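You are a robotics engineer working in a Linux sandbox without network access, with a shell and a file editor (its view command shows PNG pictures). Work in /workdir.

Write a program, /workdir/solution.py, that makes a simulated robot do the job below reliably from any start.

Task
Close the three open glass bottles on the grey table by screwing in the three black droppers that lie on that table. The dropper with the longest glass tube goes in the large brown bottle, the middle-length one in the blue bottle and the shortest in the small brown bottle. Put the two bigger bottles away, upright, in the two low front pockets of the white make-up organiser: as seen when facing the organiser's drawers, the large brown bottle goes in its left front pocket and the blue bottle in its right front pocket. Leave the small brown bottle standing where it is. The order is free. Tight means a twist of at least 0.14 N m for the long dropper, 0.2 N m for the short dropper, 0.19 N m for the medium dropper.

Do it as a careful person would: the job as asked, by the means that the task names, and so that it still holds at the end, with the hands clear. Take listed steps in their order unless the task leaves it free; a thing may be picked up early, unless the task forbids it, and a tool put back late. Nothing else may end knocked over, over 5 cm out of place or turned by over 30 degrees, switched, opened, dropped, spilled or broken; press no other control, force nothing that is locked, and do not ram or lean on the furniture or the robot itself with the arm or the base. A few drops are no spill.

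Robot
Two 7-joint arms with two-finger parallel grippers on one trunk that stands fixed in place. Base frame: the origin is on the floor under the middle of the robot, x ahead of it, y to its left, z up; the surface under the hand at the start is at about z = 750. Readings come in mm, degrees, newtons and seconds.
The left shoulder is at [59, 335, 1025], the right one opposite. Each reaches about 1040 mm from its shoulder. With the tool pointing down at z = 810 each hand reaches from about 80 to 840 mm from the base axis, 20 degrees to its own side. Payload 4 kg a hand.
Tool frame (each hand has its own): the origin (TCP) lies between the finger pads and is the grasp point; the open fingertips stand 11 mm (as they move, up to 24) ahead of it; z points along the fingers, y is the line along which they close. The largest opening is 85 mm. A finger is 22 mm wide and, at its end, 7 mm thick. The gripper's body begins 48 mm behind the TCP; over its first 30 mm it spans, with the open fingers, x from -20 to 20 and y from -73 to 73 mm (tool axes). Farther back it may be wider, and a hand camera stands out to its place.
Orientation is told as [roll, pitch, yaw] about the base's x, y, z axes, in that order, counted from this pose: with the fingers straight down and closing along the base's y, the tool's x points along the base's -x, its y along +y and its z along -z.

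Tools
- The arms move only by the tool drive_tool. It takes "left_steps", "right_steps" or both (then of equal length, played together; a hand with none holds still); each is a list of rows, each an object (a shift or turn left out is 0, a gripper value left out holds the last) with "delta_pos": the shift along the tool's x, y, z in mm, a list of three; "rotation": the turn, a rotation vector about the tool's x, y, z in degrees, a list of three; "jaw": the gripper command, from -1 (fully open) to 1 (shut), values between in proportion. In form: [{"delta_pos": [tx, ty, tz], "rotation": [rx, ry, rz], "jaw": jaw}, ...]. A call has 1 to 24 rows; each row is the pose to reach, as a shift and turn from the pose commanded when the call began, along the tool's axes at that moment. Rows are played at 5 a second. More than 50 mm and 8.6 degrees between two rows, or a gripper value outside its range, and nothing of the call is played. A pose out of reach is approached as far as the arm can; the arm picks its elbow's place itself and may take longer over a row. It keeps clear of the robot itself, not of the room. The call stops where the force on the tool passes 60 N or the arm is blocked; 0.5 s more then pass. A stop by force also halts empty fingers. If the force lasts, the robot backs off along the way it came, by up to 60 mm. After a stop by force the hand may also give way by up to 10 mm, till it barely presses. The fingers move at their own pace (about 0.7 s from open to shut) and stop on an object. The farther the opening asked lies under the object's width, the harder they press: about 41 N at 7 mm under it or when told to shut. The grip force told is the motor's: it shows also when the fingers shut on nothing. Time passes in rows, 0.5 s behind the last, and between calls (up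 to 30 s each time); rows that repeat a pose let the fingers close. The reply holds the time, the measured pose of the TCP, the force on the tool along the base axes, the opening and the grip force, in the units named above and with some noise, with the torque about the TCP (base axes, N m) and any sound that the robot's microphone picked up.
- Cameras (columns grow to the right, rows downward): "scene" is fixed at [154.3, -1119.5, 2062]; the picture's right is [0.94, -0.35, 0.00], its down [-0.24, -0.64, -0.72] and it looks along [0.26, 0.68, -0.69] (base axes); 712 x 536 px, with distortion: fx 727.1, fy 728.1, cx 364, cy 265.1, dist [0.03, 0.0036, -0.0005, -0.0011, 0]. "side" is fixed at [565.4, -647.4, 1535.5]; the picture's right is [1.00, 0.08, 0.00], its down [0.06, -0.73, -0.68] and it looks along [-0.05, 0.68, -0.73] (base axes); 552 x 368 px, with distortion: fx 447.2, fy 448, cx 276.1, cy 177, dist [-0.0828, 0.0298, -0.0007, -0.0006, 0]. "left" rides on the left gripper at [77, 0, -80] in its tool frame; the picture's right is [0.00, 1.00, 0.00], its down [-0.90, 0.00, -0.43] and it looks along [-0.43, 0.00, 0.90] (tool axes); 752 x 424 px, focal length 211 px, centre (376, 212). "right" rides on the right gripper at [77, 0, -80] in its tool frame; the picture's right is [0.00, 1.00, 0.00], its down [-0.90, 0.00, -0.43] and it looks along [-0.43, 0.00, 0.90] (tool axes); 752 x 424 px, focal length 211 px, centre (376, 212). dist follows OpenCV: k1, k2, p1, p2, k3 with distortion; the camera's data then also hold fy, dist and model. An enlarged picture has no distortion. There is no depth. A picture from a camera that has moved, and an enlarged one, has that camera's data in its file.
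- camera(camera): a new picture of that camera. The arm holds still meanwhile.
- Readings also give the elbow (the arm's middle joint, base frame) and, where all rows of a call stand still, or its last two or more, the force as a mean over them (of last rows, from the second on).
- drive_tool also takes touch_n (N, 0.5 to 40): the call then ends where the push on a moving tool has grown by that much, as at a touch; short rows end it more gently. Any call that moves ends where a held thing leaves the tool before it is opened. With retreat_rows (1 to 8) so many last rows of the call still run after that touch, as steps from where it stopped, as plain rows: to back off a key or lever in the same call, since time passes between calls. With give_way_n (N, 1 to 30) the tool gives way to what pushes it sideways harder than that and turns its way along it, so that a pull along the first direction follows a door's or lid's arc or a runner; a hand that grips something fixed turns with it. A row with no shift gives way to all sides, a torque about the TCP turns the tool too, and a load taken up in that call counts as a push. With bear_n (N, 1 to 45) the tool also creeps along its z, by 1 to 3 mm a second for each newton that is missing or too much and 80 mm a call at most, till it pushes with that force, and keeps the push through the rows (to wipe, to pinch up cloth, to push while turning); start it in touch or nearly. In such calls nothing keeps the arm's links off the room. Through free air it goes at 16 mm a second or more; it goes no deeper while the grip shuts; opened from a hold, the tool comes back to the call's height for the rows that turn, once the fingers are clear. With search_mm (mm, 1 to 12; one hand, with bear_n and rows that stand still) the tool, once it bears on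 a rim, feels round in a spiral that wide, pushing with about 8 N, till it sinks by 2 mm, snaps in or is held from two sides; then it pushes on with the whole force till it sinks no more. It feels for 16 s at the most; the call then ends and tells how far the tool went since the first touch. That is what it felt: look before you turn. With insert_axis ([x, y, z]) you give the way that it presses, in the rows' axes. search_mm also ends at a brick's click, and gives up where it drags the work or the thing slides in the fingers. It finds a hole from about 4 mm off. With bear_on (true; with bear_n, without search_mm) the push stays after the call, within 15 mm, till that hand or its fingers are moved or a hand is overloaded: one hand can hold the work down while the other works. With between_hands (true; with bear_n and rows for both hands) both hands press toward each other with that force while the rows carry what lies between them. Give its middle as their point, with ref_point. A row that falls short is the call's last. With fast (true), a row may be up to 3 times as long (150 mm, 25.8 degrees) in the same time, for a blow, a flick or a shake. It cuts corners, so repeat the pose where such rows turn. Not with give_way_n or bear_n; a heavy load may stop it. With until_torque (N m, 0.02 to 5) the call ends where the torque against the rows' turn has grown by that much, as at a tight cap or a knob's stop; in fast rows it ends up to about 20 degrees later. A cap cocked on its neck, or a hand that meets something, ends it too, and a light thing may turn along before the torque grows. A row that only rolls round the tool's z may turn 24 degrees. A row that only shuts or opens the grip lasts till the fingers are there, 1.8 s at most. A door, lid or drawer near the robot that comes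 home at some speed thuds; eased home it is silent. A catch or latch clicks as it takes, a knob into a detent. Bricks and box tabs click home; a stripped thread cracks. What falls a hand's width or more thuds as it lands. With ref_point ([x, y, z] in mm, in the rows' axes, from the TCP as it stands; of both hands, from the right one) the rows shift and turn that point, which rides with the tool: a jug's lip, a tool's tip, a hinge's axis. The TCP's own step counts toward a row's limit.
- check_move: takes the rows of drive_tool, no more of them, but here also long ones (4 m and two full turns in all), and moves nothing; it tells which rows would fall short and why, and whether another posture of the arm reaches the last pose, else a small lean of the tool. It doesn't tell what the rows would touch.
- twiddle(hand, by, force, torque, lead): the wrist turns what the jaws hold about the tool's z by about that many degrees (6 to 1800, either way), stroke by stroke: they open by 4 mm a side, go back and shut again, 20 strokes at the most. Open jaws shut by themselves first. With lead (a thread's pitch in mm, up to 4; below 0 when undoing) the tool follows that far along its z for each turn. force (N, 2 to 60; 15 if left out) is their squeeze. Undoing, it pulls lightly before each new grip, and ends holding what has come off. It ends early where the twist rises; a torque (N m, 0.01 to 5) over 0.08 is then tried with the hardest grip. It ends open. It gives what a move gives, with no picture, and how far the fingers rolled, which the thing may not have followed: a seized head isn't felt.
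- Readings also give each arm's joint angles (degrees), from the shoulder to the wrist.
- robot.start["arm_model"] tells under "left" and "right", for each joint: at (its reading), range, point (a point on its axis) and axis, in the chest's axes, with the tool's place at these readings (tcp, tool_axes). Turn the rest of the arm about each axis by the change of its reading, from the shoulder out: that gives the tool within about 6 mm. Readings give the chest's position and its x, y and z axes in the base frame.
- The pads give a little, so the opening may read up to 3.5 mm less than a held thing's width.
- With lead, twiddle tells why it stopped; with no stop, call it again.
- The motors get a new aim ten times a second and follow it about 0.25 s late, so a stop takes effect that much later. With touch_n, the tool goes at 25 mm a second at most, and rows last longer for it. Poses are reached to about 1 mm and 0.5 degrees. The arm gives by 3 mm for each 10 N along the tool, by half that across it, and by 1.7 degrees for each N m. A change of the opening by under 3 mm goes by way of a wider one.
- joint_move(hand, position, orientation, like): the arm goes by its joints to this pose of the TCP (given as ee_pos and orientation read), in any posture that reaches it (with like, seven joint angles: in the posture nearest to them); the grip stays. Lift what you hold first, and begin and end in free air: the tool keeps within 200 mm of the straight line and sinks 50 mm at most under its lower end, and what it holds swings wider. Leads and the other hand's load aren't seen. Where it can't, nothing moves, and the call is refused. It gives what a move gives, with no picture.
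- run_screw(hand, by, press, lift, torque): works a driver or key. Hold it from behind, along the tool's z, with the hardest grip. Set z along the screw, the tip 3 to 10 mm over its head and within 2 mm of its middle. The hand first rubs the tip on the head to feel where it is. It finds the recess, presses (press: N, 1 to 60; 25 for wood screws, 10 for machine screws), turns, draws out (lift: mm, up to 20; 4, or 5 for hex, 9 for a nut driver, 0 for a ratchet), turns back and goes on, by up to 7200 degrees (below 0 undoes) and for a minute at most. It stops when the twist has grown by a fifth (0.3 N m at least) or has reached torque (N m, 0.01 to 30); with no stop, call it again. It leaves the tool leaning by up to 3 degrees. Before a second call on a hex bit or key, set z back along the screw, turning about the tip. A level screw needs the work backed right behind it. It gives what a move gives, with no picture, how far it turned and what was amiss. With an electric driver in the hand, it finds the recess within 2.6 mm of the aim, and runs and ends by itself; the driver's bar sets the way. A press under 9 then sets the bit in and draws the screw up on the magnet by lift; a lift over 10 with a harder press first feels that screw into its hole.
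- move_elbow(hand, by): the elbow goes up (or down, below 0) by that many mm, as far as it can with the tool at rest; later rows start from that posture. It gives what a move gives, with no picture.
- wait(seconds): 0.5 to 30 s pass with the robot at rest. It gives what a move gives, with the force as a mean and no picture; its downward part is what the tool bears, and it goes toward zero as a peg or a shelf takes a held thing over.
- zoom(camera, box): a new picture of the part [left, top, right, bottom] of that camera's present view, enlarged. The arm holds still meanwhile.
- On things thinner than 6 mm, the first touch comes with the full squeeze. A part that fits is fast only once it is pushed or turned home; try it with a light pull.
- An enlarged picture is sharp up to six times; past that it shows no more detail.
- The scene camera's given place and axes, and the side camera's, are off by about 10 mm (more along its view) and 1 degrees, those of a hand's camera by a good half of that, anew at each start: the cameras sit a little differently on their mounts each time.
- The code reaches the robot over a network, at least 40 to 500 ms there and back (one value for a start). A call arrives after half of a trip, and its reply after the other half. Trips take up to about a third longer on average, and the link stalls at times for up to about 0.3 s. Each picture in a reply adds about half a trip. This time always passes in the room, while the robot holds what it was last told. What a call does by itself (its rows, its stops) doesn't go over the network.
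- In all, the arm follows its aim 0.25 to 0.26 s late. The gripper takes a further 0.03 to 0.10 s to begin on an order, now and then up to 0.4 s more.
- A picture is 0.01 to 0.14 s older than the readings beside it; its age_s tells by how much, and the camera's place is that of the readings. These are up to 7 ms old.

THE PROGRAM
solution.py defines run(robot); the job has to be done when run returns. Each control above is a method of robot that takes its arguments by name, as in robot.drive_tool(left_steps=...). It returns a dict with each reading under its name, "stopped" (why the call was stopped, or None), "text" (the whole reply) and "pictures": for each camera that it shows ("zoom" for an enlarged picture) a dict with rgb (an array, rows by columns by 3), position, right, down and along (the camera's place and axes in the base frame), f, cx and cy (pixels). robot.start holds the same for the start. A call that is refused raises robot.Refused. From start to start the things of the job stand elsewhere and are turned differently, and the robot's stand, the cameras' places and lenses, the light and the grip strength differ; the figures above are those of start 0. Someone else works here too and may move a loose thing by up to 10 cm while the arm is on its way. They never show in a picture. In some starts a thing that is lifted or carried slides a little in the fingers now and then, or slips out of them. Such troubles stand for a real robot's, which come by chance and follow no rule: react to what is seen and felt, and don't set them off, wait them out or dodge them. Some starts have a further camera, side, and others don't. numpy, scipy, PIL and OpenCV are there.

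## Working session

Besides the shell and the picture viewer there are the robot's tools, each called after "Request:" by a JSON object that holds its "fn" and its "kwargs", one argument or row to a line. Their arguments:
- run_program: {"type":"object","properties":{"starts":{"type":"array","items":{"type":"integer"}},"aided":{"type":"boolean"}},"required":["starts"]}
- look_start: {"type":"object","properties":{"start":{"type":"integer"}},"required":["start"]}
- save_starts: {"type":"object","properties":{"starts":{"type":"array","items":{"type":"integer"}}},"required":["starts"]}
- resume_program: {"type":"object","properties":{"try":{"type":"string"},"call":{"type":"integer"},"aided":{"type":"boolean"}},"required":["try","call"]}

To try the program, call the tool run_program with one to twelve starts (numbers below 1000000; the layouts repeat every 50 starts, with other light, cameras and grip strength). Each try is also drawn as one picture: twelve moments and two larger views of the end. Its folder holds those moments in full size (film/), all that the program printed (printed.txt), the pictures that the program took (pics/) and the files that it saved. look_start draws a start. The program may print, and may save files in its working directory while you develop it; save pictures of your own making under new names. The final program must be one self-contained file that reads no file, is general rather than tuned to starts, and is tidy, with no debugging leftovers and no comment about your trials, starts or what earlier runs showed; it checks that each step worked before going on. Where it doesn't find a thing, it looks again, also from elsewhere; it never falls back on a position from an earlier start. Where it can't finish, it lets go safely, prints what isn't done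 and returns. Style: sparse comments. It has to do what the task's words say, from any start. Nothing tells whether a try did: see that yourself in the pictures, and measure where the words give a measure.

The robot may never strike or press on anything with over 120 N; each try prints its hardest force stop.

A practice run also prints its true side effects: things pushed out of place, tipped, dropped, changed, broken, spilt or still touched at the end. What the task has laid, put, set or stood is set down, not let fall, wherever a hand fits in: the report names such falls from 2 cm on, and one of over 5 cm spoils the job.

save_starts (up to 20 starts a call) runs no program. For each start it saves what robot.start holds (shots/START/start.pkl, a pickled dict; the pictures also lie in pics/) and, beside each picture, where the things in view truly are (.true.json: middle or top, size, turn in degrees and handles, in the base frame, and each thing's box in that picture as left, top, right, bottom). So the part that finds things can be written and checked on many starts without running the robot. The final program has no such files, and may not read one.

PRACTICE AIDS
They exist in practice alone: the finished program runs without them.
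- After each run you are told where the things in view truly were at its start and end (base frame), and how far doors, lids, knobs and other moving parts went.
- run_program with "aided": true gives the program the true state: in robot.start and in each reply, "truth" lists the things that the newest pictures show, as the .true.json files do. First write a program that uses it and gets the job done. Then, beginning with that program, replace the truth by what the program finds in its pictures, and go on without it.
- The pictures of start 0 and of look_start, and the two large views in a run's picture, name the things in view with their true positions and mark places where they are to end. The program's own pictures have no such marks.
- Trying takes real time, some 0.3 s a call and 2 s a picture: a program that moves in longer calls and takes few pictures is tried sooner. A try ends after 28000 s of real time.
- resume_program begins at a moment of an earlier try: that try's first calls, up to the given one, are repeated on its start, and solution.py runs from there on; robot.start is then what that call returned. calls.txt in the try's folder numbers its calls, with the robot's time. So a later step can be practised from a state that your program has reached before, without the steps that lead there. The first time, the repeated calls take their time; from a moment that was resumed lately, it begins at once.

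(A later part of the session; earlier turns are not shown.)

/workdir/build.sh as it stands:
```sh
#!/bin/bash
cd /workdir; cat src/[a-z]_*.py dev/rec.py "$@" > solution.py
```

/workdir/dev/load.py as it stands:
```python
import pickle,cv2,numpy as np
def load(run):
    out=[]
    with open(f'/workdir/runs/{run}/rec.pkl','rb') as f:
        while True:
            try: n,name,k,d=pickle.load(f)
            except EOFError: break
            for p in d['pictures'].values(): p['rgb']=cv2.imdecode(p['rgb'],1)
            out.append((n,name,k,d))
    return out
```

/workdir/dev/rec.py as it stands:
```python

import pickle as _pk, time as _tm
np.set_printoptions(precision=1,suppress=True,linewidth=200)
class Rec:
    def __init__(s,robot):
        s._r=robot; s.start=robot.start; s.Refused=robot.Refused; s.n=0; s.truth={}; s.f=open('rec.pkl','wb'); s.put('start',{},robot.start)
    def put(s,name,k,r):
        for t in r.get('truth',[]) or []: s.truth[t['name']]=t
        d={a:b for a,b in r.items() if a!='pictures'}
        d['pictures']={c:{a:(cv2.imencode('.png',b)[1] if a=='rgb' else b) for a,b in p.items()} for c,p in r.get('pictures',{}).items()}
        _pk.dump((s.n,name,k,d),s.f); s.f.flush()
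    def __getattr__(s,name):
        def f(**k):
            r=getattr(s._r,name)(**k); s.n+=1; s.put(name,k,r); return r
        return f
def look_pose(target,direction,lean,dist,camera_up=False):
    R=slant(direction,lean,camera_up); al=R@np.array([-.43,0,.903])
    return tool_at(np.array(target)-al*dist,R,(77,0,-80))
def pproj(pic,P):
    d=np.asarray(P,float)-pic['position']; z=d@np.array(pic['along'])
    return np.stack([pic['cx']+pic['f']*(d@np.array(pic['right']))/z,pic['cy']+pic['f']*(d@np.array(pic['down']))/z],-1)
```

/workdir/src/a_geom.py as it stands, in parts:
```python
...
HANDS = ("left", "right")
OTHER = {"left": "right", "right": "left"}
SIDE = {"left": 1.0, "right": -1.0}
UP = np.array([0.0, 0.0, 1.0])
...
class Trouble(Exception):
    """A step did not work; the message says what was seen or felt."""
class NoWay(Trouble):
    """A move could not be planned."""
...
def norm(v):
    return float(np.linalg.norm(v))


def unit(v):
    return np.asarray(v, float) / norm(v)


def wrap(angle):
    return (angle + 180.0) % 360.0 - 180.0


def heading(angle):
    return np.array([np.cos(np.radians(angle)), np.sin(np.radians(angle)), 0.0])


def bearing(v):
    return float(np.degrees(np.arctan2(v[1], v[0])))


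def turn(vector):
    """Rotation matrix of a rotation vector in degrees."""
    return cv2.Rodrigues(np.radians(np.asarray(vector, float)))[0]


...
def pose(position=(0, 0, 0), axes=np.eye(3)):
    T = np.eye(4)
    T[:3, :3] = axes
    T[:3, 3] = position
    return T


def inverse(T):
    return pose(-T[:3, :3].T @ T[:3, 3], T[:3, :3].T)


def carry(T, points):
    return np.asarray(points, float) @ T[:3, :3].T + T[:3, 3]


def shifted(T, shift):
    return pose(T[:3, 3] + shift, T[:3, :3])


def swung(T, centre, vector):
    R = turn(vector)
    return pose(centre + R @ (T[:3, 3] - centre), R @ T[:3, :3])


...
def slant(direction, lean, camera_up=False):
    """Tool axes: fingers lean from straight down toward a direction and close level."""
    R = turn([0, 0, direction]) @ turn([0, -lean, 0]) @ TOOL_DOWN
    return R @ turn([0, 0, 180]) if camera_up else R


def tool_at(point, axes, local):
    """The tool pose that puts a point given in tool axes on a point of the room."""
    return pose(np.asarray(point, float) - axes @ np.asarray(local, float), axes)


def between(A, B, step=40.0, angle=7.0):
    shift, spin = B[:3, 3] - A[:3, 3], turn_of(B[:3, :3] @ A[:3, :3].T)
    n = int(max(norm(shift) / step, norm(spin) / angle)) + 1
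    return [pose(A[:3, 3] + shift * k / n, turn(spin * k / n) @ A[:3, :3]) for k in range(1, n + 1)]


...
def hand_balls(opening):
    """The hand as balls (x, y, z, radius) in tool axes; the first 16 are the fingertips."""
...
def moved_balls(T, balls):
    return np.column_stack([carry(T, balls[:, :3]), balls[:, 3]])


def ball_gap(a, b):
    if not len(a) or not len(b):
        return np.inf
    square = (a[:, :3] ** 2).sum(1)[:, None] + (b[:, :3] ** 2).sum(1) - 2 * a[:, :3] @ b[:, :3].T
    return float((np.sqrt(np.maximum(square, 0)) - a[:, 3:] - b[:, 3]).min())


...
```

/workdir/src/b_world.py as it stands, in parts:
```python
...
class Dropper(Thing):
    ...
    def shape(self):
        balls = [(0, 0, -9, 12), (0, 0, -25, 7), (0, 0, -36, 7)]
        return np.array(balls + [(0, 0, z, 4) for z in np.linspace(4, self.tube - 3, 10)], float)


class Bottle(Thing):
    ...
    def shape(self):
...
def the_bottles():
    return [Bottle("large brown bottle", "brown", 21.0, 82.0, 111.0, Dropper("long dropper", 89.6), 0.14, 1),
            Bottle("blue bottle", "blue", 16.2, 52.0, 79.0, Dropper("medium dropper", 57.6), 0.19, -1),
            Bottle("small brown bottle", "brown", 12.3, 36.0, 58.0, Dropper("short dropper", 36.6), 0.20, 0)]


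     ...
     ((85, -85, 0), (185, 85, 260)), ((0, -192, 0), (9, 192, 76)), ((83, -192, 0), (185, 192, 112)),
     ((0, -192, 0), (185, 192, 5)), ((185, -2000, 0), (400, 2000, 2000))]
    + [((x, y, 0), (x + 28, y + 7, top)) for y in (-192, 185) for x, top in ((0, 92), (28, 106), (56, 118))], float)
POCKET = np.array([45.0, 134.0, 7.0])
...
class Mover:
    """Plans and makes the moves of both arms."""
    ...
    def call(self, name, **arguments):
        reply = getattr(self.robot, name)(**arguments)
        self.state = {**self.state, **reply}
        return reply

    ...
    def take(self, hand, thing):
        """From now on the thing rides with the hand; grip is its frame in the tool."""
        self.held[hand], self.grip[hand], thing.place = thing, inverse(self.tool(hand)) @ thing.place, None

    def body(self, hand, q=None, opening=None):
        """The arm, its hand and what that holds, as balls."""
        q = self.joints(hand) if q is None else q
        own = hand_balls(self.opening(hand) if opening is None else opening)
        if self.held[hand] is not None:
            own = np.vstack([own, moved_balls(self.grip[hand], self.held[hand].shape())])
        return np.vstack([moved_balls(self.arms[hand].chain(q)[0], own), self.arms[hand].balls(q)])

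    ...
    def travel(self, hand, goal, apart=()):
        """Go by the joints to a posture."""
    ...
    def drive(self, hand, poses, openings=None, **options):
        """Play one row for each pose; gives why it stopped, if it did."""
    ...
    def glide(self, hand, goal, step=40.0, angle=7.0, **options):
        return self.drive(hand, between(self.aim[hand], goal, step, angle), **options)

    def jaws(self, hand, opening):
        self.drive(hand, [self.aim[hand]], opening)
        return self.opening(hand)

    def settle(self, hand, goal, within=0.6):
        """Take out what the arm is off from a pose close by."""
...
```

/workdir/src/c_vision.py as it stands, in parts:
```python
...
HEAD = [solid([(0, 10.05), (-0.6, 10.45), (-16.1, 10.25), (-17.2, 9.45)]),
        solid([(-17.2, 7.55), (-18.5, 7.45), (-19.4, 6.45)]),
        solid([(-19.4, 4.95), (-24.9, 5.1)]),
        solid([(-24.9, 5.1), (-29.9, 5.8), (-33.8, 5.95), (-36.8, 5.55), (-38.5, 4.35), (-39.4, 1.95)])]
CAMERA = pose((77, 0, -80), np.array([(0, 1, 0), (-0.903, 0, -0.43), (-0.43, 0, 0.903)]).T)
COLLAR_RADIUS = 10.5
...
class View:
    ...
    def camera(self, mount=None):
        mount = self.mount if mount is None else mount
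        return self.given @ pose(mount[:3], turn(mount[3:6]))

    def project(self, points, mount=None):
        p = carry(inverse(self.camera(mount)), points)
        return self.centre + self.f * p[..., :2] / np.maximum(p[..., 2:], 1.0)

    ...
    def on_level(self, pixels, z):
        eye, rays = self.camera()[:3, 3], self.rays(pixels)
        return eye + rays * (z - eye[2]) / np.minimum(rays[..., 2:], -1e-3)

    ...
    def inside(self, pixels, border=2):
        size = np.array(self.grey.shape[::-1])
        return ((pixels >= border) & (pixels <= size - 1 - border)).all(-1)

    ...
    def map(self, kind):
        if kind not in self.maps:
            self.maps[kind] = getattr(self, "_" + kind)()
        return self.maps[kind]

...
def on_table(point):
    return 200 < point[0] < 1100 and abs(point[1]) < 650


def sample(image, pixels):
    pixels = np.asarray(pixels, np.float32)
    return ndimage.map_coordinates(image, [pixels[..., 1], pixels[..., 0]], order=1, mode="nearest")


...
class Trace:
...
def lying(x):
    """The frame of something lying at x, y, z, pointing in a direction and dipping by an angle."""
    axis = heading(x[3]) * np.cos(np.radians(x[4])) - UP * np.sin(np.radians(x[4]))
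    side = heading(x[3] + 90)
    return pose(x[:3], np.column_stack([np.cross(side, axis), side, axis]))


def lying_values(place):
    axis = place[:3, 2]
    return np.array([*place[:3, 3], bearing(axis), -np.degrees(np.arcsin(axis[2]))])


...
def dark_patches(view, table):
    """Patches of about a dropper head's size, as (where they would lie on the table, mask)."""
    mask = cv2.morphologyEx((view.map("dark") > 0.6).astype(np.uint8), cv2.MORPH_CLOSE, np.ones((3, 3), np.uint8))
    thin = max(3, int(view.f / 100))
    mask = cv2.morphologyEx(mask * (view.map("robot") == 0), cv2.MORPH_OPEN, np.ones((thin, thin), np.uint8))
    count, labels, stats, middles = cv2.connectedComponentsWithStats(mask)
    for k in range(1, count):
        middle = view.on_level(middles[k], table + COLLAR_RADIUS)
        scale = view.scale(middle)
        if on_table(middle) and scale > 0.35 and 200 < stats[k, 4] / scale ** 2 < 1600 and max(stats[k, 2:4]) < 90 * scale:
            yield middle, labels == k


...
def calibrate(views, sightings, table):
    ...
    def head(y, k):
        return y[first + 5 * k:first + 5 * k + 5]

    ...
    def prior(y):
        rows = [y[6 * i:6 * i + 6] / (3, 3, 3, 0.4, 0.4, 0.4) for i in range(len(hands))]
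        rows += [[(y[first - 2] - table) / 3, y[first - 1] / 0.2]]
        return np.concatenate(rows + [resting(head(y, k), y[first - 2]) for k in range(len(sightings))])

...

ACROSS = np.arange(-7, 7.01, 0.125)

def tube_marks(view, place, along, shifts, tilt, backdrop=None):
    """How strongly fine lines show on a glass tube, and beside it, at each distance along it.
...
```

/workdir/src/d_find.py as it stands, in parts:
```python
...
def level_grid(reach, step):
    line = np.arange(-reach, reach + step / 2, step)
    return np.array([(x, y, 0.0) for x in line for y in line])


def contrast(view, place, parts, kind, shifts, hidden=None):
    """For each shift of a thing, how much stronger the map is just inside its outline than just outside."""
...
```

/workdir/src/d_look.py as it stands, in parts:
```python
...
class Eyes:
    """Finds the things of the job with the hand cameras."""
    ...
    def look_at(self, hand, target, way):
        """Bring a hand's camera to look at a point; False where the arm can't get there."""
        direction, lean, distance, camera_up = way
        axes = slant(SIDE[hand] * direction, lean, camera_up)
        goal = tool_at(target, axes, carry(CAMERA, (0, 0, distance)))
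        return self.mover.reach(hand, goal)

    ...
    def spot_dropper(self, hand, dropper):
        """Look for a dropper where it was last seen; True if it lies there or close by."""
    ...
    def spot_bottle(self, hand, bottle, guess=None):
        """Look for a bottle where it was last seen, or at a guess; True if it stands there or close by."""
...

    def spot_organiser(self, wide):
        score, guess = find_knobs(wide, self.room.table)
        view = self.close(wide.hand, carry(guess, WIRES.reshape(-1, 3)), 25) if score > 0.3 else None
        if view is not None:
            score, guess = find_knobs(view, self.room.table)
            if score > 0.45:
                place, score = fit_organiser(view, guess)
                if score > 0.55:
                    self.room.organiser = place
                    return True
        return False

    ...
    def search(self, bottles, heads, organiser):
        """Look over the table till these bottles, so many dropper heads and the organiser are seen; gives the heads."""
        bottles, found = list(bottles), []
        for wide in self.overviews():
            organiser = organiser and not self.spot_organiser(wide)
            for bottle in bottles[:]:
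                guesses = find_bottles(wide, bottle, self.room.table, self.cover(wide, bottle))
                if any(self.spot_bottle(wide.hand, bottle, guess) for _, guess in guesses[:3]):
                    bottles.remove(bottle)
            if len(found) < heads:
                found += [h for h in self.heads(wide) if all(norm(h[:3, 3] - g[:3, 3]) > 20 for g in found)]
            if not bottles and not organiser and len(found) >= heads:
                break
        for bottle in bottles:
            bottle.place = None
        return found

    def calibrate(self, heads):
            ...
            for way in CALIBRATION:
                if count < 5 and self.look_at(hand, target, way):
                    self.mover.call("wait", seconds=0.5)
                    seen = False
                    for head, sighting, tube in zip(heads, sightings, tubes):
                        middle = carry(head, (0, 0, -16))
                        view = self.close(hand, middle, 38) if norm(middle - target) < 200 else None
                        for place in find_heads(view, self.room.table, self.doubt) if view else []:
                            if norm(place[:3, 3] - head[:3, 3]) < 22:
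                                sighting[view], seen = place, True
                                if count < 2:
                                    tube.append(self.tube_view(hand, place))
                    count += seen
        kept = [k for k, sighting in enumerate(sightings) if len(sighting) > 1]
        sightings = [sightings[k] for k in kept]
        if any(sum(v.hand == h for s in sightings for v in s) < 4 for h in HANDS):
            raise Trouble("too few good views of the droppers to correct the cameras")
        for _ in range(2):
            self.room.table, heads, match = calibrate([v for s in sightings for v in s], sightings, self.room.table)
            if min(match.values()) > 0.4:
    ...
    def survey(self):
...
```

View /workdir/v/a.png

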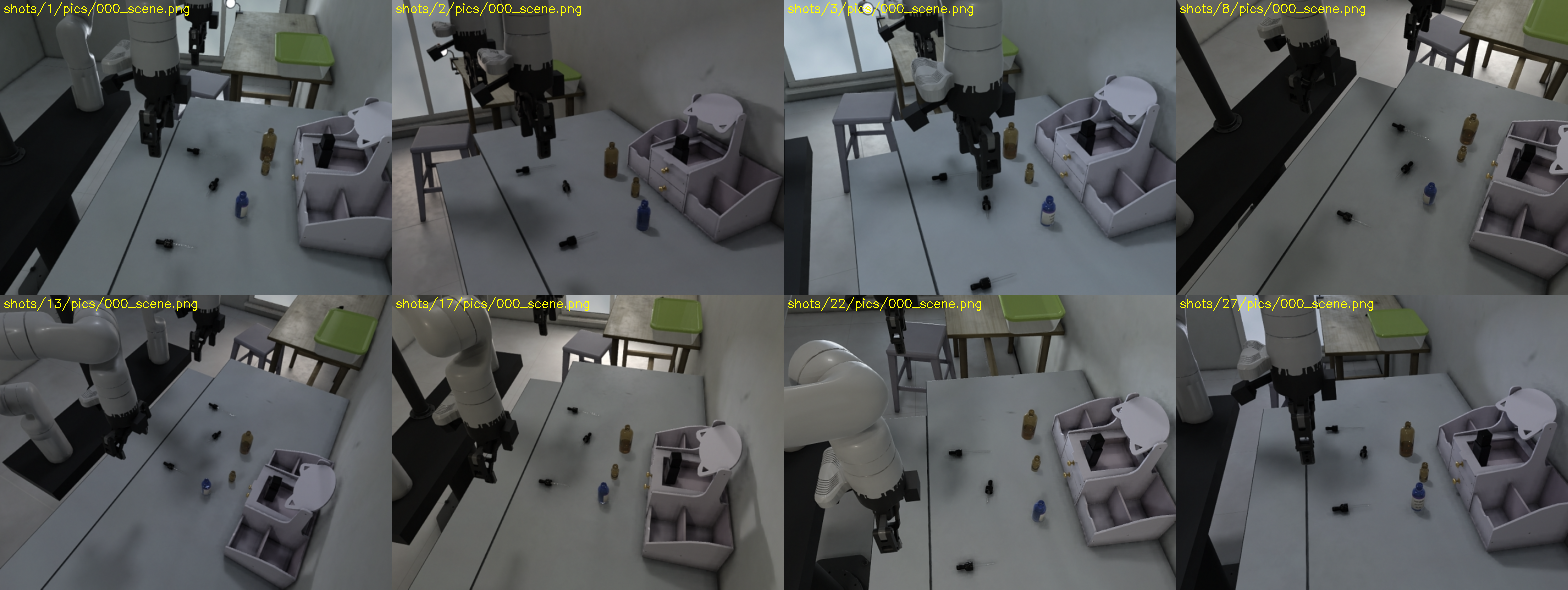

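```bash
cd /workdir; python3 - <<'E'
import re
p='src/c_vision.py'; s=open(p).read()
s=s.replace('''    mask = cv2.morphologyEx(mask * (view.map("robot") == 0), cv2.MORPH_OPEN, np.ones((thin, thin), np.uint8))
    count, labels, stats, middles = cv2.connectedComponentsWithStats(mask)
    for k in range(1, count):
        middle = view.on_level(middles[k], table + COLLAR_RADIUS)
        scale = view.scale(middle)
        if on_table(middle) and scale > 0.35 and 200 < stats[k, 4] / scale ** 2 < 1600 and max(stats[k, 2:4]) < 90 * scale:
            yield middle, labels == k
''','''    mask = cv2.morphologyEx(mask, cv2.MORPH_OPEN, np.ones((thin, thin), np.uint8))
    count, labels, stats, middles = cv2.connectedComponentsWithStats(mask)
    for k in range(1, count):
        middle = view.on_level(middles[k], table + COLLAR_RADIUS)
        scale = view.scale(middle)
        if on_table(middle) and scale > 0.35 and 200 < stats[k, 4] / scale ** 2 < 1600 and max(stats[k, 2:4]) < 90 * scale:
            if view.map("robot")[labels == k].mean() < 0.6:
                yield middle, labels == k
''')
s=s.replace("(3, 3, 3, 0.4, 0.4, 0.4)","(5, 5, 9, 0.55, 0.55, 0.55)")
i=s.index('ACROSS = ')
s=s[:i]+'''def tube_marks(view, place, along, reach, backdrop=None):
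    """How much the view looks like a glass tube at each distance along a dropper and each offset across it.

    A tube shows as fine lines at both its walls and none just outside. Also gives the offsets, and their direction.
    """
    light = view.map("light") - (0 if backdrop is None else backdrop.map("light"))
    axis = carry(place, along[:, None] * UP)
    side = unit(np.cross(place[:3, 2], axis.mean(0) - view.camera()[:3, 3]))
    offsets = np.arange(-8 * (reach + 6), 8 * (reach + 6) + 1) / 8
    pixels = view.project(axis[:, None] + offsets[:, None] * side)
    strip = ndimage.uniform_filter1d(sample(light, pixels), 7, axis=0)
    lines = np.minimum(np.abs(strip - ndimage.gaussian_filter1d(strip, 4, axis=1)), 0.05) * view.inside(pixels)
    across = np.arange(-48, 49) / 8

    def band(low, high):
        kernel = (across >= low) & (across <= high)
        return ndimage.correlate1d(lines, kernel / kernel.sum(), axis=1)[:, 48:-48]

    walls = np.minimum(band(-3.1, -2.1), band(2.1, 3.1))
    return (walls + band(-3.1, 3.1)) / 2 - (band(-5.5, -3.9) + band(3.9, 5.5)) / 2, offsets[48:-48], side


def straight_lines(marks, firsts, slopes):
    """The marks along straight lines, as (first offset, slope, distance); all counted in samples."""
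    rows = np.arange(len(marks))
    columns = np.round(firsts[:, None, None] + slopes[:, None] * rows).astype(int)
    return marks[rows, np.clip(columns, 0, marks.shape[1] - 1)]


def tube_end(shown, along):
    """Where the tube's marks end; they surely show along its first stretch."""
    return along[np.cumsum(shown - 0.35 * np.median(shown[:40])).argmax()]


def tube_length(views, place):
    """The length of a lying dropper's tube."""
    along, shown = np.arange(5, 112, 0.5), 0.0
    for view in views:
        marks, offsets, _ = tube_marks(view, place, along, 12)
        tried = straight_lines(marks, np.flatnonzero(np.abs(offsets) <= 0.75), np.arange(-0.4, 0.401, 0.01))
        tried = tried.reshape(-1, len(along))
        shown = shown + tried[np.cumsum(tried - 0.001, axis=1)[:, 50:].max(1).argmax()]
    return tube_end(shown, along)


def fit_tube(views, tools, backdrop, grip, tube):
    """Where a dropper that hangs in another hand's view lies in its tool, from its glass tube.

    Gives that frame, how strongly the tube shows, and how much farther than expected its tip is.
    """
    start, x = grip, np.zeros(4)

    def frame(y):
        return start @ pose((y[0], y[1], 0), turn((y[2], y[3], 0)))

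    for reach in (16, 3, 2):
        planes, strengths, ends = [], [], []
        for view, tool in zip(views, tools):
            place = tool @ frame(x)
            along = np.arange(6, tube + 14, 0.5)
            along = along[view.inside(view.project(carry(place, along[:, None] * UP)), 4)]
            sure = int((along < tube - 9).sum())
            if sure < 30:
                return grip, 0.0, 0.0
            marks, offsets, side = tube_marks(view, place, along, reach, backdrop)
            firsts, slopes = np.arange(len(offsets)), np.arange(-reach, reach + 0.1, 0.125) * 8 / max(sure, 80)
            scores = ndimage.gaussian_filter(straight_lines(marks[:sure], firsts, slopes).mean(2), 1.5)
            i, j = np.unravel_index(scores.argmax(), scores.shape)
            a, b = (carry(place, along[k] * UP) + (offsets[i] + slopes[j] * k / 8) * side for k in (0, sure))
            eye = view.camera()[:3, 3]
            planes.append((tool, eye, unit(np.cross(a - eye, b - eye)), along[[0, sure]]))
            strengths.append(scores.max())
            ends.append(tube_end(straight_lines(marks, firsts[[i]], slopes[[j]])[0, 0], along))

        def misfit(y):
            apart = [(carry(tool @ frame(y), at[:, None] * UP) - eye) @ normal / 0.15 for tool, eye, normal, at in planes]
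            return np.concatenate(apart + [y / (2.0, 2.0, 6.0, 6.0), [carry(frame(y), (0, 0, -6))[1] / 0.3]])

        x = least_squares(misfit, x).x
    return frame(x), min(strengths), float(np.mean(ends)) - tube
'''
open(p,'w').write(s)

p='src/b_world.py'; s=open(p).read()
s=s.replace("((185, -2000, 0), (400, 2000, 2000))]","((185, -2000, 0), (400, 2000, 2000)),\n     ((-60, -2000, 0), (185, -340, 220)), ((-60, 340, 0), (185, 2000, 220))]")
open(p,'w').write(s)

p='src/d_look.py'; s=open(p).read()
s=s.replace("carry(CAMERA, (0, 0, distance)))","carry(CAMERA, (0, -0.15 * distance, distance)))")
s=s.replace('''                            if norm(place[:3, 3] - head[:3, 3]) < 22:
                                sighting[view], seen = place, True
                                if count < 2:
''','''                            if norm((place[:3, 3] - head[:3, 3])[:2]) < 35:
                                sighting[view], seen = place, True
                                if sum(v.hand == hand for v in sighting) < 3:
''')
s=s.replace("all(norm(h[:3, 3] - g[:3, 3]) > 20 for g in found)]","all(norm((h - g)[:2, 3]) > 30 for g in found)]")
open(p,'w').write(s)
E
cat > src/e_plan.py <<'E'


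# ---------------------------------------------------------------- planning the grasps

PICK_LEAN = 45.0
PICK_POINT = np.array([-3.9, 0.0, 26.1])  # where the middle of the collar's rim lies in the tool when picked
TURN_POINT = np.array([-7.0, 0.0, 26.5])  # the same while screwing
HOLD_POINT = np.array([0.0, 0.0, 10.0])  # where a held bottle's axis crosses the pads
LOOSE = 31.0  # opening that just clears a collar
WIDE = 42.0  # opening with which a collar is approached
SKIRT = 12.7  # how far a tight collar reaches down over the neck
HOVER = 15.0  # from a tube's tip to the mouth while it is measured
FOREARM = np.array([(0, 0, -z, 48) for z in (250, 280, 310)], float)


class Station:
    """How one hand holds a standing bottle while the other turns its dropper."""

    def __init__(self, worker, hold, lean, first, stroke):
        self.worker, self.holder = worker, OTHER[worker]
        self.hold, self.lean, self.first, self.stroke = hold, lean, first, stroke
        self.second = first - min(stroke, 50.0)
        self.ease = self.holding = self.working = None


def approach(T, back=65.0):
    """The way by which a slanting hand comes to a standing thing."""
    return between(shifted(T, 15 * UP - back * heading(bearing(T[:3, 2]))), T, step=17)


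def hold_path(foot, hold):
    direction, lean, height = hold
    return approach(tool_at(foot + height * UP, slant(direction, lean, True), HOLD_POINT))


def pick_path(head):
    T = tool_at(head[:3, 3], slant(bearing(head[:3, 2]), PICK_LEAN), PICK_POINT)
    return [shifted(T, rise * UP) for rise in (80, 55, 30, 8, 0)]


def turn_pose(rim, direction, lean, point=TURN_POINT):
    return tool_at(rim, slant(direction, lean, True), point)


def upright(grip, rim, direction):
    """The pose in which a held dropper hangs straight down from this point."""
    axes = slant(direction, PICK_LEAN, True)
    axes = turn(np.degrees(np.cross(axes @ grip[:3, 2], -UP))) @ axes
    return tool_at(rim, axes, grip[:3, 3])


def swept(path, balls):
    return np.vstack([moved_balls(T, balls) for T in path])


def plan_pick(mover, hand, head, apart, other):
    """The postures for picking up, or laying down, a dropper at this place; None where there is no room."""
    path = pick_path(head)
    balls = swept(path, hand_balls(WIDE))
    if mover.room.gap(balls, apart, table=False) < 4 or ball_gap(balls, other) < 8:
        return None
    plan = mover.plan(hand, path, other)
    return plan and plan[1]


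def stations(mover, bottle, foot, worker):
    """Ways to close a bottle standing at foot, the roomiest first, judged by the hands alone."""
    room, holder, apart = mover.room, OTHER[worker], [bottle, bottle.dropper]
    rim = foot + (bottle.height - SKIRT) * UP
    working, holding = (np.vstack([hand_balls(width)[16:], FOREARM]) for width in (LOOSE, 2 * bottle.radius))
    directions = np.sort(np.arange(-30, 101, 10) * -SIDE[worker])
    rises = np.linspace(0, SKIRT + bottle.dropper.tube + HOVER + 5, 5)
    strokes = {}
    for lean in (45.0, 33.0):
        ways = [[turn_pose(rim, d, lean)] + [turn_pose(rim + rise * UP, d, PICK_LEAN, PICK_POINT) for rise in rises]
                for d in directions]
        balls = [swept(way, working) for way in ways]
        near = [norm(carry(way[0], FOREARM[-1, :3]) - mover.arms[worker].points[1]) < 715 for way in ways]
        strokes[lean] = balls, np.array([room.gap(b, apart) if ok else -1.0 for b, ok in zip(balls, near)])
    grips = {(65.0, 21.0), (70.0, 27.0)} if bottle.shoulder < 40 else {
        (lean, height) for lean in (70.0, 78.0) for height in (bottle.shoulder - 12, 0.5 * bottle.shoulder + 14)}
    found = []
    for direction, grip in itertools.product(np.arange(-10, 91, 10) * -SIDE[holder], sorted(grips)):
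        hold = (direction, *grip)
        path, coming = hold_path(foot, hold), hand_balls(2 * bottle.radius + 14)
        own = room.gap(swept(path, coming), [bottle], table=False)
        if own < 4 or room.gap(swept(path, coming[16:]), [bottle]) < 2:
            continue
        held = moved_balls(path[-1], holding)
        for lean, (balls, free) in strokes.items():
            gaps = np.minimum(free, [ball_gap(b, held) if f > 0 else -1 for b, f in zip(balls, free)])
            for count in (7, 6, 5, 4):
                for k in range(len(directions) - count + 1):
                    gap = min(gaps[k:k + count].min(), own)
                    if gap >= 4:
                        span = directions[k:k + count]
                        ease = (min(gap, 20) + 3 * count + lean / 10
                                - abs(abs(direction) - 45) / 15 - abs(abs(span.mean()) - 45) / 15)
                        found.append((ease, Station(worker, hold, lean, span.max(), 10.0 * (count - 1))))
    return sorted(found, key=lambda f: -f[0])


def plan_station(mover, bottle, foot, worker, head=None):
    """The best station that both arms can take, or None; with head, the worker must also reach a dropper there."""
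    rim, tube = foot + (bottle.height - SKIRT) * UP, bottle.dropper.tube
    holds, failed = {}, set()
    for ease, station in stations(mover, bottle, foot, worker):
        work = (station.lean, station.first, station.stroke)
        if station.hold not in holds and work not in failed:
            plan = mover.plan(station.holder, hold_path(foot, station.hold))
            other = plan and mover.body(station.holder, plan[1][-1], 2 * bottle.radius)
            usable = plan and (head is None or plan_pick(mover, worker, head, [bottle.dropper], other))
            holds[station.hold] = (plan, other) if usable else None
        if work in failed or holds[station.hold] is None:
            continue
        holding, other = holds[station.hold]
        high = rim + (SKIRT + tube + HOVER) * UP
        path = [turn_pose(high + 30 * UP, station.second, PICK_LEAN)]
        path += [turn_pose(high, d, PICK_LEAN) for d in np.linspace(station.second, station.first, 4)]
        path += [turn_pose(at, station.first, PICK_LEAN) for at in np.linspace(high, rim, 4)[1:]]
        path += [turn_pose(rim, station.first - a, station.lean) for a in np.arange(0, station.stroke + 1, 10)]
        working = mover.plan(worker, path, other)
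        if working is not None:
            station.ease = ease - 2 * (working[0] + holding[0])
            station.holding, station.working = holding[1], working[1]
            return station
        failed.add(work)
    return None
E
cat > dev/layouts.py <<'E'
import json
def truth_of(s):
    T={}
    for f in glob.glob(f'/workdir/shots/{s}/pics/*.true.json'):
        for t in json.load(open(f))['things']: T[t['name']]=t
    return T
class FakeRobot:
    class Refused(Exception): pass
    def __init__(s,n): s.start=pickle.load(open(f'/workdir/shots/{n}/start.pkl','rb'))
def org_from(T):
    for n,d in (('perfume bottle',(-51,-16.5)),('organiser right front pocket',(-46.5,134.5)),('organiser left front pocket',(-46.5,-134.5))):
        if n in T:
            c=T[n].get('centre',T[n].get('top')); return pose((c[0]+d[0],c[1]+d[1],750))
def dropper_from(t):
    L=t['size'][2]; tube=L-39.4; d=t['yaw']+90; dip=90-t['tilt']
    P=lying([*t['centre'],d,dip]); P[:3,3]-=P[:3,2]*(tube-39.4)/2; P[2,3]=760.5
    return P
BN=('large dropper bottle','lavender bottle','slim dropper bottle'); DN=('long dropper','medium dropper','short dropper')
def scene(m,T):
    B=the_bottles()
    for b,n,d in zip(B,BN,DN): b.place=pose((*T[n]['centre'][:2],750)); b.dropper.place=dropper_from(T[d])
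    m.room.organiser=org_from(T); m.room.things=B+[b.dropper for b in B]
    return B
E
cat > dev/t10.py <<'E'
exec(open('/workdir/dev/env.py').read()); exec(open('/workdir/dev/layouts.py').read())
for s in range(int(sys.argv[1]),30,2):
    T=truth_of(s)
    if org_from(T) is None or any(n not in T for n in BN+DN): continue
    m=Mover(FakeRobot(s)); B=scene(m,T); o=f'{s:2d}'; t=time.time()
    for i,gone,w in ((0,[],'right'),(0,[],'left'),(1,[0],'left'),(2,[0,1],'left')):
        m.room.things=[B[k] for k in range(3) if k not in gone]+[B[k].dropper for k in range(3) if k not in gone]
        st=plan_station(m,B[i],B[i].place[:3,3],w,B[i].dropper.place); c=' '
        if st is None: st=plan_station(m,B[i],B[i].place[:3,3],w); c='*'
        o+=' |'+c+('-'*20 if st is None else f'{st.hold[0]:3.0f} {st.hold[1]:.0f} {st.first:3.0f} {st.stroke:.0f} {st.lean:.0f} {st.ease:3.0f}')
    print(o,round(time.time()-t,1),flush=True)
E
export OMP_NUM_THREADS=1; python3 dev/t10.py 0 > /tmp/a & python3 dev/t10.py 1 > /tmp/b; wait; sort -n /tmp/a /tmp/b
```

```text
 0 | -60 78  80 60 45  36 |* 60 78 -20 60 45  33 |  60 78 -20 60 45  34 |  70 65 -20 60 45  25 5.6
 1 | -50 78  90 60 45  36 |  70 70 -20 60 45  31 |  70 78 -20 60 45  33 |* 70 65 -50 40 45  32 3.3
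 2 | -60 78  80 60 45  36 |  70 70 -20 60 45  34 |  70 78 -10 60 45  37 |  60 70 -20 50 45  23 2.1
 3 | -60 78  80 60 45  38 |  70 70 -20 60 45  33 |  60 78 -20 60 45  35 |  80 70 -30 60 45  29 2.7
 5 | -50 78  90 60 45  34 |* 40 78 -40 60 45  27 |  60 78 -20 60 45  35 |  70 65 -20 60 45  25 4.2
 6 | -50 78  90 60 45  36 |* 60 78 -20 50 45  32 |  50 78 -30 60 45  36 |  80 65 -40 60 45  35 4.6
 8 | -50 78  90 60 45  38 |* 80 70 -20 60 45  34 |  70 78 -20 60 45  38 |* 80 65 -40 60 45  35 5.7
10 | -70 78  70 60 45  38 |* 60 78 -20 60 45  35 |  70 78 -20 60 45  36 |* 80 65 -40 60 45  35 5.2
11 | -50 78  90 60 45  37 |  50 70 -40 60 45  35 |  70 70 -40 60 45  35 |  80 70 -30 60 45  30 2.3
12 | -60 78  80 60 45  37 |  40 78 -40 60 45  37 |  70 78 -20 60 45  34 |* 80 65 -40 60 45  36 3.5
13 | -60 78  80 60 45  35 |* 60 78 -20 60 45  35 |  50 78 -30 60 45  34 |  70 65 -50 40 45  30 5.0
14 | -60 78  80 60 45  37 |  70 70 -20 60 45  33 |  60 78 -20 60 45  38 |  80 65 -40 40 45  30 2.5
15 | -50 78  90 60 45  37 |* 70 70 -20 60 45  32 |  60 78 -20 60 45  34 |  80 65 -40 60 45  35 4.1
16 | -50 78  90 60 45  37 |  60 70 -30 60 45  33 |  60 78 -20 60 45  34 |  80 65 -40 60 45  35 2.1
17 | -60 78  80 60 45  35 |  60 78 -20 60 45  30 |  60 78 -20 60 45  38 |  80 65 -40 50 45  33 2.6
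19 | -60 78  80 60 45  38 |  70 70 -20 60 45  25 |  70 78 -20 60 45  34 |* 60 65 -50 40 45  28 3.2
20 | -60 78  80 60 45  34 |  50 78 -30 40 45  31 |  50 78 -30 60 45  34 |  50 70 -30 60 45  23 2.4
21 | -50 78  90 60 45  38 |  60 70 -30 50 45  30 |  60 78 -20 60 45  36 |  70 65 -50 40 45  30 2.6
22 |*-------------------- |  60 78 -20 60 45  30 |  60 78 -20 60 45  34 |  80 70 -20 60 45  19 2.5
23 | -60 78  80 60 45  35 |* 60 70 -30 60 45  32 |  50 78 -30 60 45  32 |  80 65 -40 60 45  37 4.5
24 | -60 78  80 60 45  37 |  50 70 -40 40 45  30 |  50 78 -30 60 45  36 |  80 65 -40 50 45  33 2.2
25 | -50 78  90 60 45  37 |  70 70 -20 60 45  29 |  70 78 -20 60 45  34 |  80 70 -30 60 45  30 3.1
27 | -60 78  80 60 45  34 |  50 78 -30 50 45  33 |  50 78 -30 60 45  37 |  70 70 -40 50 45  29 2.8
28 | -50 78  90 60 45  38 |* 70 70 -30 60 45  34 |  70 78 -20 60 45  34 |  80 65 -40 60 45  35 5.2
29 | -60 78  80 60 45  35 |  60 70 -30 60 45  34 |  60 78 -20 60 45  34 |* 80 65 -40 60 45  37 4.3
```

```bash
cd /workdir; python3 - <<'E'
p='src/e_plan.py'; s=open(p).read()
i=s.index('def plan_station')
s=s[:i]+'''def plan_station(mover, bottle, foot, worker):
    """The best station that both arms can take, or None."""
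    rim, tube = foot + (bottle.height - SKIRT) * UP, bottle.dropper.tube
    holds, failed = {}, set()
    for ease, station in stations(mover, bottle, foot, worker):
        work = (station.lean, station.first, station.stroke)
        if work in failed:
            continue
        if station.hold not in holds:
            holds[station.hold] = mover.plan(station.holder, hold_path(foot, station.hold))
        holding = holds[station.hold]
        if holding is None:
            continue
        high = rim + (SKIRT + tube + HOVER) * UP
        path = [turn_pose(high + rise * UP, station.second, PICK_LEAN) for rise in (ABOVE, ABOVE / 2)]
        path += [turn_pose(high, d, PICK_LEAN) for d in np.linspace(station.second, station.first, 4)]
        path += [turn_pose(at, station.first, PICK_LEAN) for at in np.linspace(high, rim, 4)[1:]]
        path += [turn_pose(rim, station.first - a, station.lean) for a in np.arange(0, station.stroke + 1, 10)]
        station.held = mover.body(station.holder, holding[1][-1], 2 * bottle.radius)
        working = mover.plan(worker, path, station.held)
        if working is not None:
            station.ease = ease - 2 * (working[0] + holding[0])
            station.holding, station.working = holding[1], working[1]
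            return station
        failed.add(work)
    return None


def stow_paths(mover, bottle, hand, goal):
    """Ways to carry a closed bottle by its collar to a place, the roomiest first, as (coming, carrying, leaving)."""
    room, foot, rise = mover.room, bottle.place[:3, 3], (bottle.height - SKIRT) * UP
    directions = np.arange(-45, 91, 15) * -SIDE[hand]
    hand_alone = np.vstack([hand_balls(WIDE), FOREARM])

    def grasps(at):
        poses = [turn_pose(at + rise, d, lean) for d in directions for lean in (45.0, 30.0)]
        poses = [T for T in poses if norm(carry(T, FOREARM[-1, :3]) - mover.arms[hand].points[1]) < 720]
        return [(room.gap(swept(approach(T), hand_alone), [bottle]), T) for T in poses]

    found = []
    for (gap_a, A), (gap_b, B) in itertools.product(grasps(foot), grasps(goal)):
        if min(gap_a, gap_b) > 4 and abs(A[2, 2] - B[2, 2]) < 0.01:
            swing = abs(wrap(bearing(A[:3, 2]) - bearing(B[:3, 2])))
            found.append((min(gap_a, gap_b, 20) - swing / 15 - abs(bearing(B[:3, 2])) / 30 + 10 * A[2, 2], A, B))
    for _, A, B in sorted(found, key=lambda f: -f[0])[:25]:
        load = np.vstack([hand_alone, moved_balls(inverse(A), bottle.balls())])
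        for corners in carry_corners(room, A, B, goal):
            path = [T for a, b in zip([A] + corners, corners) for T in between(a, b, 25)]
            if room.gap(swept(path, load), [bottle], table=False) > 8:
                yield approach(A), path, B
                break


def carry_corners(room, A, B, goal):
    """Corners of ways from one grasp to above another, the lowest way first."""
    inward = room.organiser[:3, 0]
    depth = (goal - room.organiser[:3, 3]) @ inward
    if depth < 0:
        for lift in (25, 150):
            yield [shifted(A, lift * UP), shifted(B, lift * UP)]
    else:
        before, over = shifted(B, -(depth + 45) * inward), (92 - POCKET[2]) * UP
        for lift in (25, 150):
            yield [shifted(A, lift * UP), shifted(before, lift * UP), shifted(before, over), shifted(B, over)]
        yield [shifted(A, 150 * UP), shifted(B, 150 * UP), shifted(B, over)]
'''
s=s.replace('''FOREARM = ''','''ABOVE = 55.0  # so much higher, the tube is out of the holder's view
FOREARM = ''')
s=s.replace("self.ease = self.holding = self.working = None","self.ease = self.holding = self.held = self.working = None")
open(p,'w').write(s)

p='src/d_look.py'; s=open(p).read()
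s=s.replace('''    def spot_organiser(self, wide):''','''    def head_on(self, hand, bottle):
        """How well a dropper's head shows upright on the bottle's neck."""
        head = bottle.place @ pose((bottle.height - SKIRT) * UP, turn((180, 0, 0)))
        view = self.close(hand, carry(head, (0, 0, -16)), 34)
        return 0.0 if view is None else contrast(view, head, HEAD, "dark", level_grid(3, 1.0)).max()

    def spot_organiser(self, wide):''')
open(p,'w').write(s)
E
cat > src/f_job.py <<'E'


# ---------------------------------------------------------------- the job

PITCH = 2.7
SEATED = 9.4  # how far a collar sinks over the neck before its thread takes


class Job:
    def __init__(self, robot):
        self.mover = Mover(robot)
        self.room = self.mover.room
        self.bottles = the_bottles()
        self.eyes = Eyes(self.mover, self.bottles)
        self.room.things = self.bottles + self.eyes.droppers
        self.exits = {hand: None for hand in HANDS}

    # Grasping and letting go

    def close_in(self, hand, path, way_out, opening):
        """Follow a path to a grasp; way_out is the shift by which the hand leaves it again."""
        mover = self.mover
        self.exits[hand] = (opening, way_out)
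        if mover.drive(hand, path[:-1], touch_n=5):
            raise Trouble(f"the {hand} hand touched something on its way")
        mover.settle(hand, path[-2], 1.0)
        mover.glide(hand, shifted(mover.aim[hand], path[-1][:3, 3] - path[-2][:3, 3]), touch_n=5)
        if norm(mover.tool(hand)[:3, 3] - path[-1][:3, 3]) > 4:
            raise Trouble(f"the {hand} hand touched something on its way")
        mover.settle(hand, path[-1])

    def shut_on(self, hand, width, name):
        found = self.mover.jaws(hand, 0)
        if not width - 4 < found < width + 2.5:
            raise Trouble(f"the {hand} hand shut to {found:.0f} mm, which is not the {name}")

    def leave(self, hand):
        """Open, and draw back the way the hand came."""
        if self.exits[hand] is not None:
            opening, way_out = self.exits[hand]
            self.mover.held[hand] = self.exits[hand] = None
            self.mover.jaws(hand, opening)
            self.mover.glide(hand, shifted(self.mover.aim[hand], way_out), step=15)

    def still_held(self, hand):
        mover = self.mover
        if mover.opening(hand) < 16:
            thing, mover.held[hand] = mover.held[hand], None
            raise Trouble(f"the {thing.name} has slipped out of the {hand} hand")

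    # Closing a bottle

    def choose_station(self, bottle):
        mover, dropper, options = self.mover, bottle.dropper, []
        for worker in HANDS:
            if bottle.capped or plan_pick(mover, worker, dropper.place, [dropper], mover.body(OTHER[worker])):
                options.append(plan_station(mover, bottle, bottle.place[:3, 3], worker))
        return max(filter(None, options), key=lambda s: s.ease, default=None)

    def close(self, bottle):
        mover, dropper = self.mover, bottle.dropper
        station = self.choose_station(bottle)
        if station is None:
            raise NoWay(f"there is no room to close the {bottle.name}")
        log('station', vars(station))
        worker = station.worker
        hold_first = bottle.capped or plan_pick(mover, worker, dropper.place, [dropper], station.held)
        if hold_first:
            self.hold(bottle, station)
        if not bottle.capped:
            self.pick(dropper, worker)
        mover.travel(worker, station.working[0])
        if not bottle.capped:
            self.still_held(worker)
            if not hold_first:
                self.hold(bottle, station)
            self.insert(bottle, station)
        self.screw(bottle, station)
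        bottle.closed = True
        self.leave(worker)
        self.leave(station.holder)

    def hold(self, bottle, station):
        mover, hand = self.mover, station.holder
        opening, planned = 2 * bottle.radius + 14, bottle.place[:3, 3]
        mover.jaws(hand, opening)
        mover.travel(hand, station.holding[0])
        mover.call("wait", seconds=0.5)
        if not self.eyes.spot_bottle(hand, bottle) or norm(bottle.place[:3, 3] - planned) > 5:
            raise Trouble(f"the {bottle.name} is not where it was")
        log('bottle', bottle.place[:3, 3], truth=bottle)
        path = hold_path(bottle.place[:3, 3], station.hold)
        self.close_in(hand, path, path[0][:3, 3] - path[-1][:3, 3], opening)
        self.shut_on(hand, 2 * bottle.radius, bottle.name)
        self.eyes.spot_bottle(hand, bottle)
        tool = mover.tool(hand)
        aside = carry(inverse(tool), carry(bottle.place, bottle.height * UP))[1]
        bottle.place = shifted(bottle.place, -aside * tool[:3, 1] * (1, 1, 0))
        log('held', bottle.place[:3, 3], aside, mover.opening(hand), truth=bottle)

    def pick(self, dropper, hand):
        mover = self.mover
        postures = plan_pick(mover, hand, dropper.place, [dropper], mover.body(OTHER[hand]))
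        if postures is None:
            raise NoWay(f"there is no room to pick up the {dropper.name}")
        planned = dropper.place
        mover.jaws(hand, WIDE)
        mover.travel(hand, postures[0])
        if not self.eyes.spot_dropper(hand, dropper) or norm((dropper.place - planned)[:3, 3]) > 6 or (
                dropper.place[:3, 2] @ planned[:3, 2] < 0.98):
            raise Trouble(f"the {dropper.name} is not where it was")
        log('dropper', lying_values(dropper.place), truth=dropper)
        self.close_in(hand, pick_path(dropper.place), 80 * UP, WIDE)
        self.shut_on(hand, 2 * COLLAR_RADIUS, dropper.name)
        mover.take(hand, dropper)
        mover.grip[hand][1, 3] = 0.0
        self.exits[hand] = None
        mover.glide(hand, shifted(mover.aim[hand], 60 * UP), step=15)
        self.still_held(hand)

    def measure_grip(self, bottle, station):
        """See with the holder's camera how the dropper lies in the worker's fingers."""
        mover, hand, tube = self.mover, station.worker, bottle.dropper.tube
        mouth = carry(bottle.place, bottle.height * UP)
        high, grip = mouth + (tube + HOVER) * UP, mover.grip[hand]
        views, tools = [], []
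        for rise, direction in ((ABOVE, station.second), (0, station.second), (0, station.first)):
            if mover.glide(hand, upright(grip, high + rise * UP, direction), step=15, touch_n=4):
                raise Trouble(f"the {bottle.dropper.name} touched something above the bottle")
            mover.call("wait", seconds=0.5)
            views.append(self.eyes.close(station.holder, [mouth + 5 * UP, mouth + 62 * UP], 6))
            tools.append(mover.tool(hand))
        self.still_held(hand)
        found, strength, beyond = fit_tube(views[1:], tools[1:], views[0], grip, tube)
        log('grip', found[:3, 3], found[:3, 2], strength * 100, beyond, 'was', grip[:3, 3], grip[:3, 2], held=(hand, bottle.dropper, found))
        if strength < 0.002:
            raise Trouble(f"the tube of the {bottle.dropper.name} does not show above the bottle")
        mover.grip[hand] = found

    def insert(self, bottle, station):
        """Bring the tube into the bottle and the collar over its neck."""
        mover, hand, tube = self.mover, station.worker, bottle.dropper.tube
        self.measure_grip(bottle, station)
        mouth, grip = carry(bottle.place, bottle.height * UP), mover.grip[hand]

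        def at(height, aside=(0, 0, 0)):
            return upright(grip, mouth + height * UP + aside, station.first)

        def lower(by, step):
            stopped = mover.glide(hand, shifted(mover.aim[hand], -by * UP), step=step, touch_n=3)
            return stopped, (carry(mover.tool(hand), grip[:3, 3]) - mouth)

        mover.glide(hand, at(tube + 8))
        mover.settle(hand, at(tube + 8), 0.8)
        stopped, rim = lower(tube + 4, 4)
        log('tube in', stopped, rim)
        if stopped:
            raise Trouble(f"the {bottle.dropper.name} does not go into the bottle")
        tries = [(0, 0)] * 2 + [(1.3, a) for a in range(0, 360, 90)] + [(2.2, a) for a in range(30, 390, 60)]
        for distance, direction in tries:
            mover.settle(hand, at(3, distance * heading(direction)), 0.5)
            stopped, rim = lower(18, 1.5)
            log('collar', bool(stopped), rim)
            self.still_held(hand)
            if rim[2] < -SEATED / 2:
                break
            mover.glide(hand, shifted(mover.aim[hand], (3 - rim[2]) * UP))
        else:
            raise Trouble(f"the collar of the {bottle.dropper.name} does not go over the neck")
        bottle.capped, mover.held[hand] = True, None

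    def twist(self, hand, axis, count):
        """The clockwise twist that a hand puts on an upright axis, as a mean of so many readings."""
        mover, readings = self.mover, []
        for _ in range(count):
            mover.call("wait", seconds=0.5)
            lever = (mover.tool(hand)[:3, 3] - axis) / 1000
            readings.append(mover.state[hand + "_ft_torque"][2] + np.cross(lever, mover.state[hand + "_mean force"])[2])
        return float(np.mean(readings))

    def regrip(self, station, rim):
        """Open, swing back round the collar and grip it anew."""
        mover, hand = self.mover, station.worker
        goal, now = turn_pose(rim, station.first, station.lean), mover.aim[hand]
        swing = wrap(station.first - bearing(now[:3, 2]))
        count = int(abs(swing) / 7.5) + 1
        path = [swung(now, rim, swing * k / count * UP) for k in range(1, count + 1)]
        mover.jaws(hand, LOOSE)
        mover.drive(hand, path[:-1] + between(path[-1], goal, 15))
        mover.settle(hand, goal, 1.0)
        self.exits[hand] = (WIDE, 50 * UP - 30 * heading(station.first - station.stroke / 2))
        self.shut_on(hand, 2 * COLLAR_RADIUS, "collar")

    def screw(self, bottle, station):
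        mover, hand, turned = self.mover, station.worker, 0.0
        rim = carry(bottle.place, (bottle.height - SKIRT + 1) * UP)
        while turned < 1100:
            self.regrip(station, rim)
            if turned < 400:
                mover.glide(hand, shifted(mover.aim[hand], -2 * UP), step=1, touch_n=2)
            begin, facing = mover.aim[hand], bearing(mover.tool(hand)[:3, 2])
            stopped = mover.drive(hand, [shifted(swung(begin, rim, -a * UP), -a / 360 * PITCH * UP)
                                         for a in np.arange(5, station.stroke + 1, 5)], until_torque=0.15)
            turned += wrap(facing - bearing(mover.tool(hand)[:3, 2]))
            log('stroke', turned, bool(stopped), np.array(mover.state[hand + '_contact_force']), mover.opening(hand), truth=bottle.dropper)
            if stopped and self.tighten(bottle, station, rim):
                return
        raise Trouble(f"the {bottle.dropper.name} turns without getting tight")

    def tighten(self, bottle, station, rim):
        """Turn on in small steps till the twist is well over what tight means; False where the collar runs freely."""
        mover, hand = self.mover, station.worker
        wanted = max(1.5 * bottle.tight, bottle.tight + 0.09)
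        self.regrip(station, rim)
        best = 0.0
        for _ in range(20):
            mover.glide(hand, swung(mover.aim[hand], rim, -1.5 * UP))
            twist = self.twist(hand, rim, 1)
            if twist > bottle.tight:
                twist = self.twist(hand, rim, 4)
                best = max(best, twist)
            log('twist', twist * 100, truth=bottle.dropper)
            if best >= wanted:
                break
        return best > bottle.tight + 0.04

    # Putting a bottle away

    def stow(self, bottle):
        mover = self.mover
        goal = carry(self.room.organiser, POCKET * (1, bottle.pocket, 1))
        hand, postures, path, end = self.plan_carry(bottle, goal)
        planned = bottle.place[:3, 3]
        mover.jaws(hand, WIDE)
        mover.travel(hand, postures[0])
        mover.call("wait", seconds=0.5)
        if not self.eyes.spot_bottle(hand, bottle) or norm(bottle.place[:3, 3] - planned) > 6:
            raise Trouble(f"the {bottle.name} is not where it was")
        log('stow', hand, bottle.place[:3, 3], self.eyes.head_on(hand, bottle), truth=bottle)
        coming = [shifted(T, bottle.place[:3, 3] - planned) for T in path[0]]
        self.close_in(hand, coming, coming[0][:3, 3] - coming[-1][:3, 3], WIDE)
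        self.shut_on(hand, 2 * COLLAR_RADIUS, "collar")
        mover.take(hand, bottle)
        self.exits[hand] = None
        if mover.drive(hand, path[1]):
            self.still_held(hand)
            raise Trouble(f"the {bottle.name} was stopped on its way: {mover.state['stopped']}")
        mover.glide(hand, shifted(end, -8 * UP), step=4, touch_n=3)
        self.still_held(hand)
        above = mover.tool(hand)[2, 3] - end[2, 3]
        log('down', above, mover.state['stopped'], truth=bottle)
        if not mover.state["stopped"] or above > 12:
            raise Trouble(f"the {bottle.name} does not come down on the pocket's floor")
        bottle.place = pose(goal)
        leaving = approach(end)
        self.exits[hand] = (WIDE, leaving[0][:3, 3] - end[:3, 3])
        self.leave(hand)
        mover.call("wait", seconds=0.5)
        shown = self.eyes.head_on(hand, bottle)
        log('stowed', shown, truth=bottle)
        bottle.stowed = True

    def plan_carry(self, bottle, goal):
        mover = self.mover
        for hand in sorted(HANDS, key=lambda h: -SIDE[h] * (goal[1] + bottle.place[1, 3])):
            for coming, carrying, end in stow_paths(mover, bottle, hand, goal):
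                plan = mover.plan(hand, coming + carrying + approach(end)[::-1], mover.body(OTHER[hand]))
                if plan is not None:
                    return hand, plan[1], (coming, carrying), end
        raise NoWay(f"there is no way to carry the {bottle.name}")

    def rest(self):
        for hand in sorted(HANDS, key=lambda h: -self.mover.tool(h)[2, 3]) * 2:
            self.mover.rest(hand)

    def run(self):
        self.rest()
        for hand in HANDS:
            self.mover.jaws(hand, 10)
        self.eyes.survey()
        log('survey', self.eyes.mounts, self.room.table, self.room.organiser[:3, 3])
        for bottle in self.bottles:
            self.rest()
            self.close(bottle)
            if bottle.pocket:
                self.rest()
                self.stow(bottle)
        self.rest()
E
cat > dev/x_j.py <<'E'
BN={'large brown bottle':'large dropper bottle','blue bottle':'lavender bottle','small brown bottle':'slim dropper bottle'}
def log(*a,truth=None,held=None):
    m=JOB.mover; r=m.robot; o=[]
    for x in a:
        if isinstance(x,dict): x={k:v for k,v in x.items() if k not in('holding','held','working')}; x=' '.join(f'{k}={v if not isinstance(v,(float,tuple)) else np.round(v,1)}' for k,v in x.items())
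        o.append(f'{x:.1f}' if isinstance(x,float) else (str(np.round(x,3).tolist()) if isinstance(x,np.ndarray) and abs(x).max()<=1 else str(x)[:160]))
    if held: truth=held[1]
    if truth is not None and r.truth:
        if r.state_name!='zoom' and r.state_name!='camera' and False: pass
        t=r.truth.get(BN.get(truth.name,truth.name))
        if t: o.append(f"|T{r.truth_n.get(t['name'])} {t['centre']} y{t['yaw']} t{t['tilt']}")
        if t and held:
            T=m.tool(held[0]); o.append(f"in tool {carry(inverse(T),t['centre'])} est {carry(held[2],(0,0,(truth.tube-39.4)/2))}")
    print(r.n,f"{m.state['time']:.0f}s",*o)
def run(robot):
    global JOB
    JOB=Job(Rec(robot))
    try: JOB.run()
    except Trouble as t: log('TROUBLE',str(t))
E
python3 - <<'E'
p='/workdir/dev/rec.py'; s=open(p).read()
s=s.replace("s.truth={};","s.truth={}; s.truth_n={}; s.state_name='';").replace("s.truth[t['name']]=t","s.truth[t['name']]=t; s.truth_n[t['name']]=s.n")
open(p,'w').write(s)
E
./build.sh dev/x_j.py; python3 -c "import solution"
```

```text
(no output)
```

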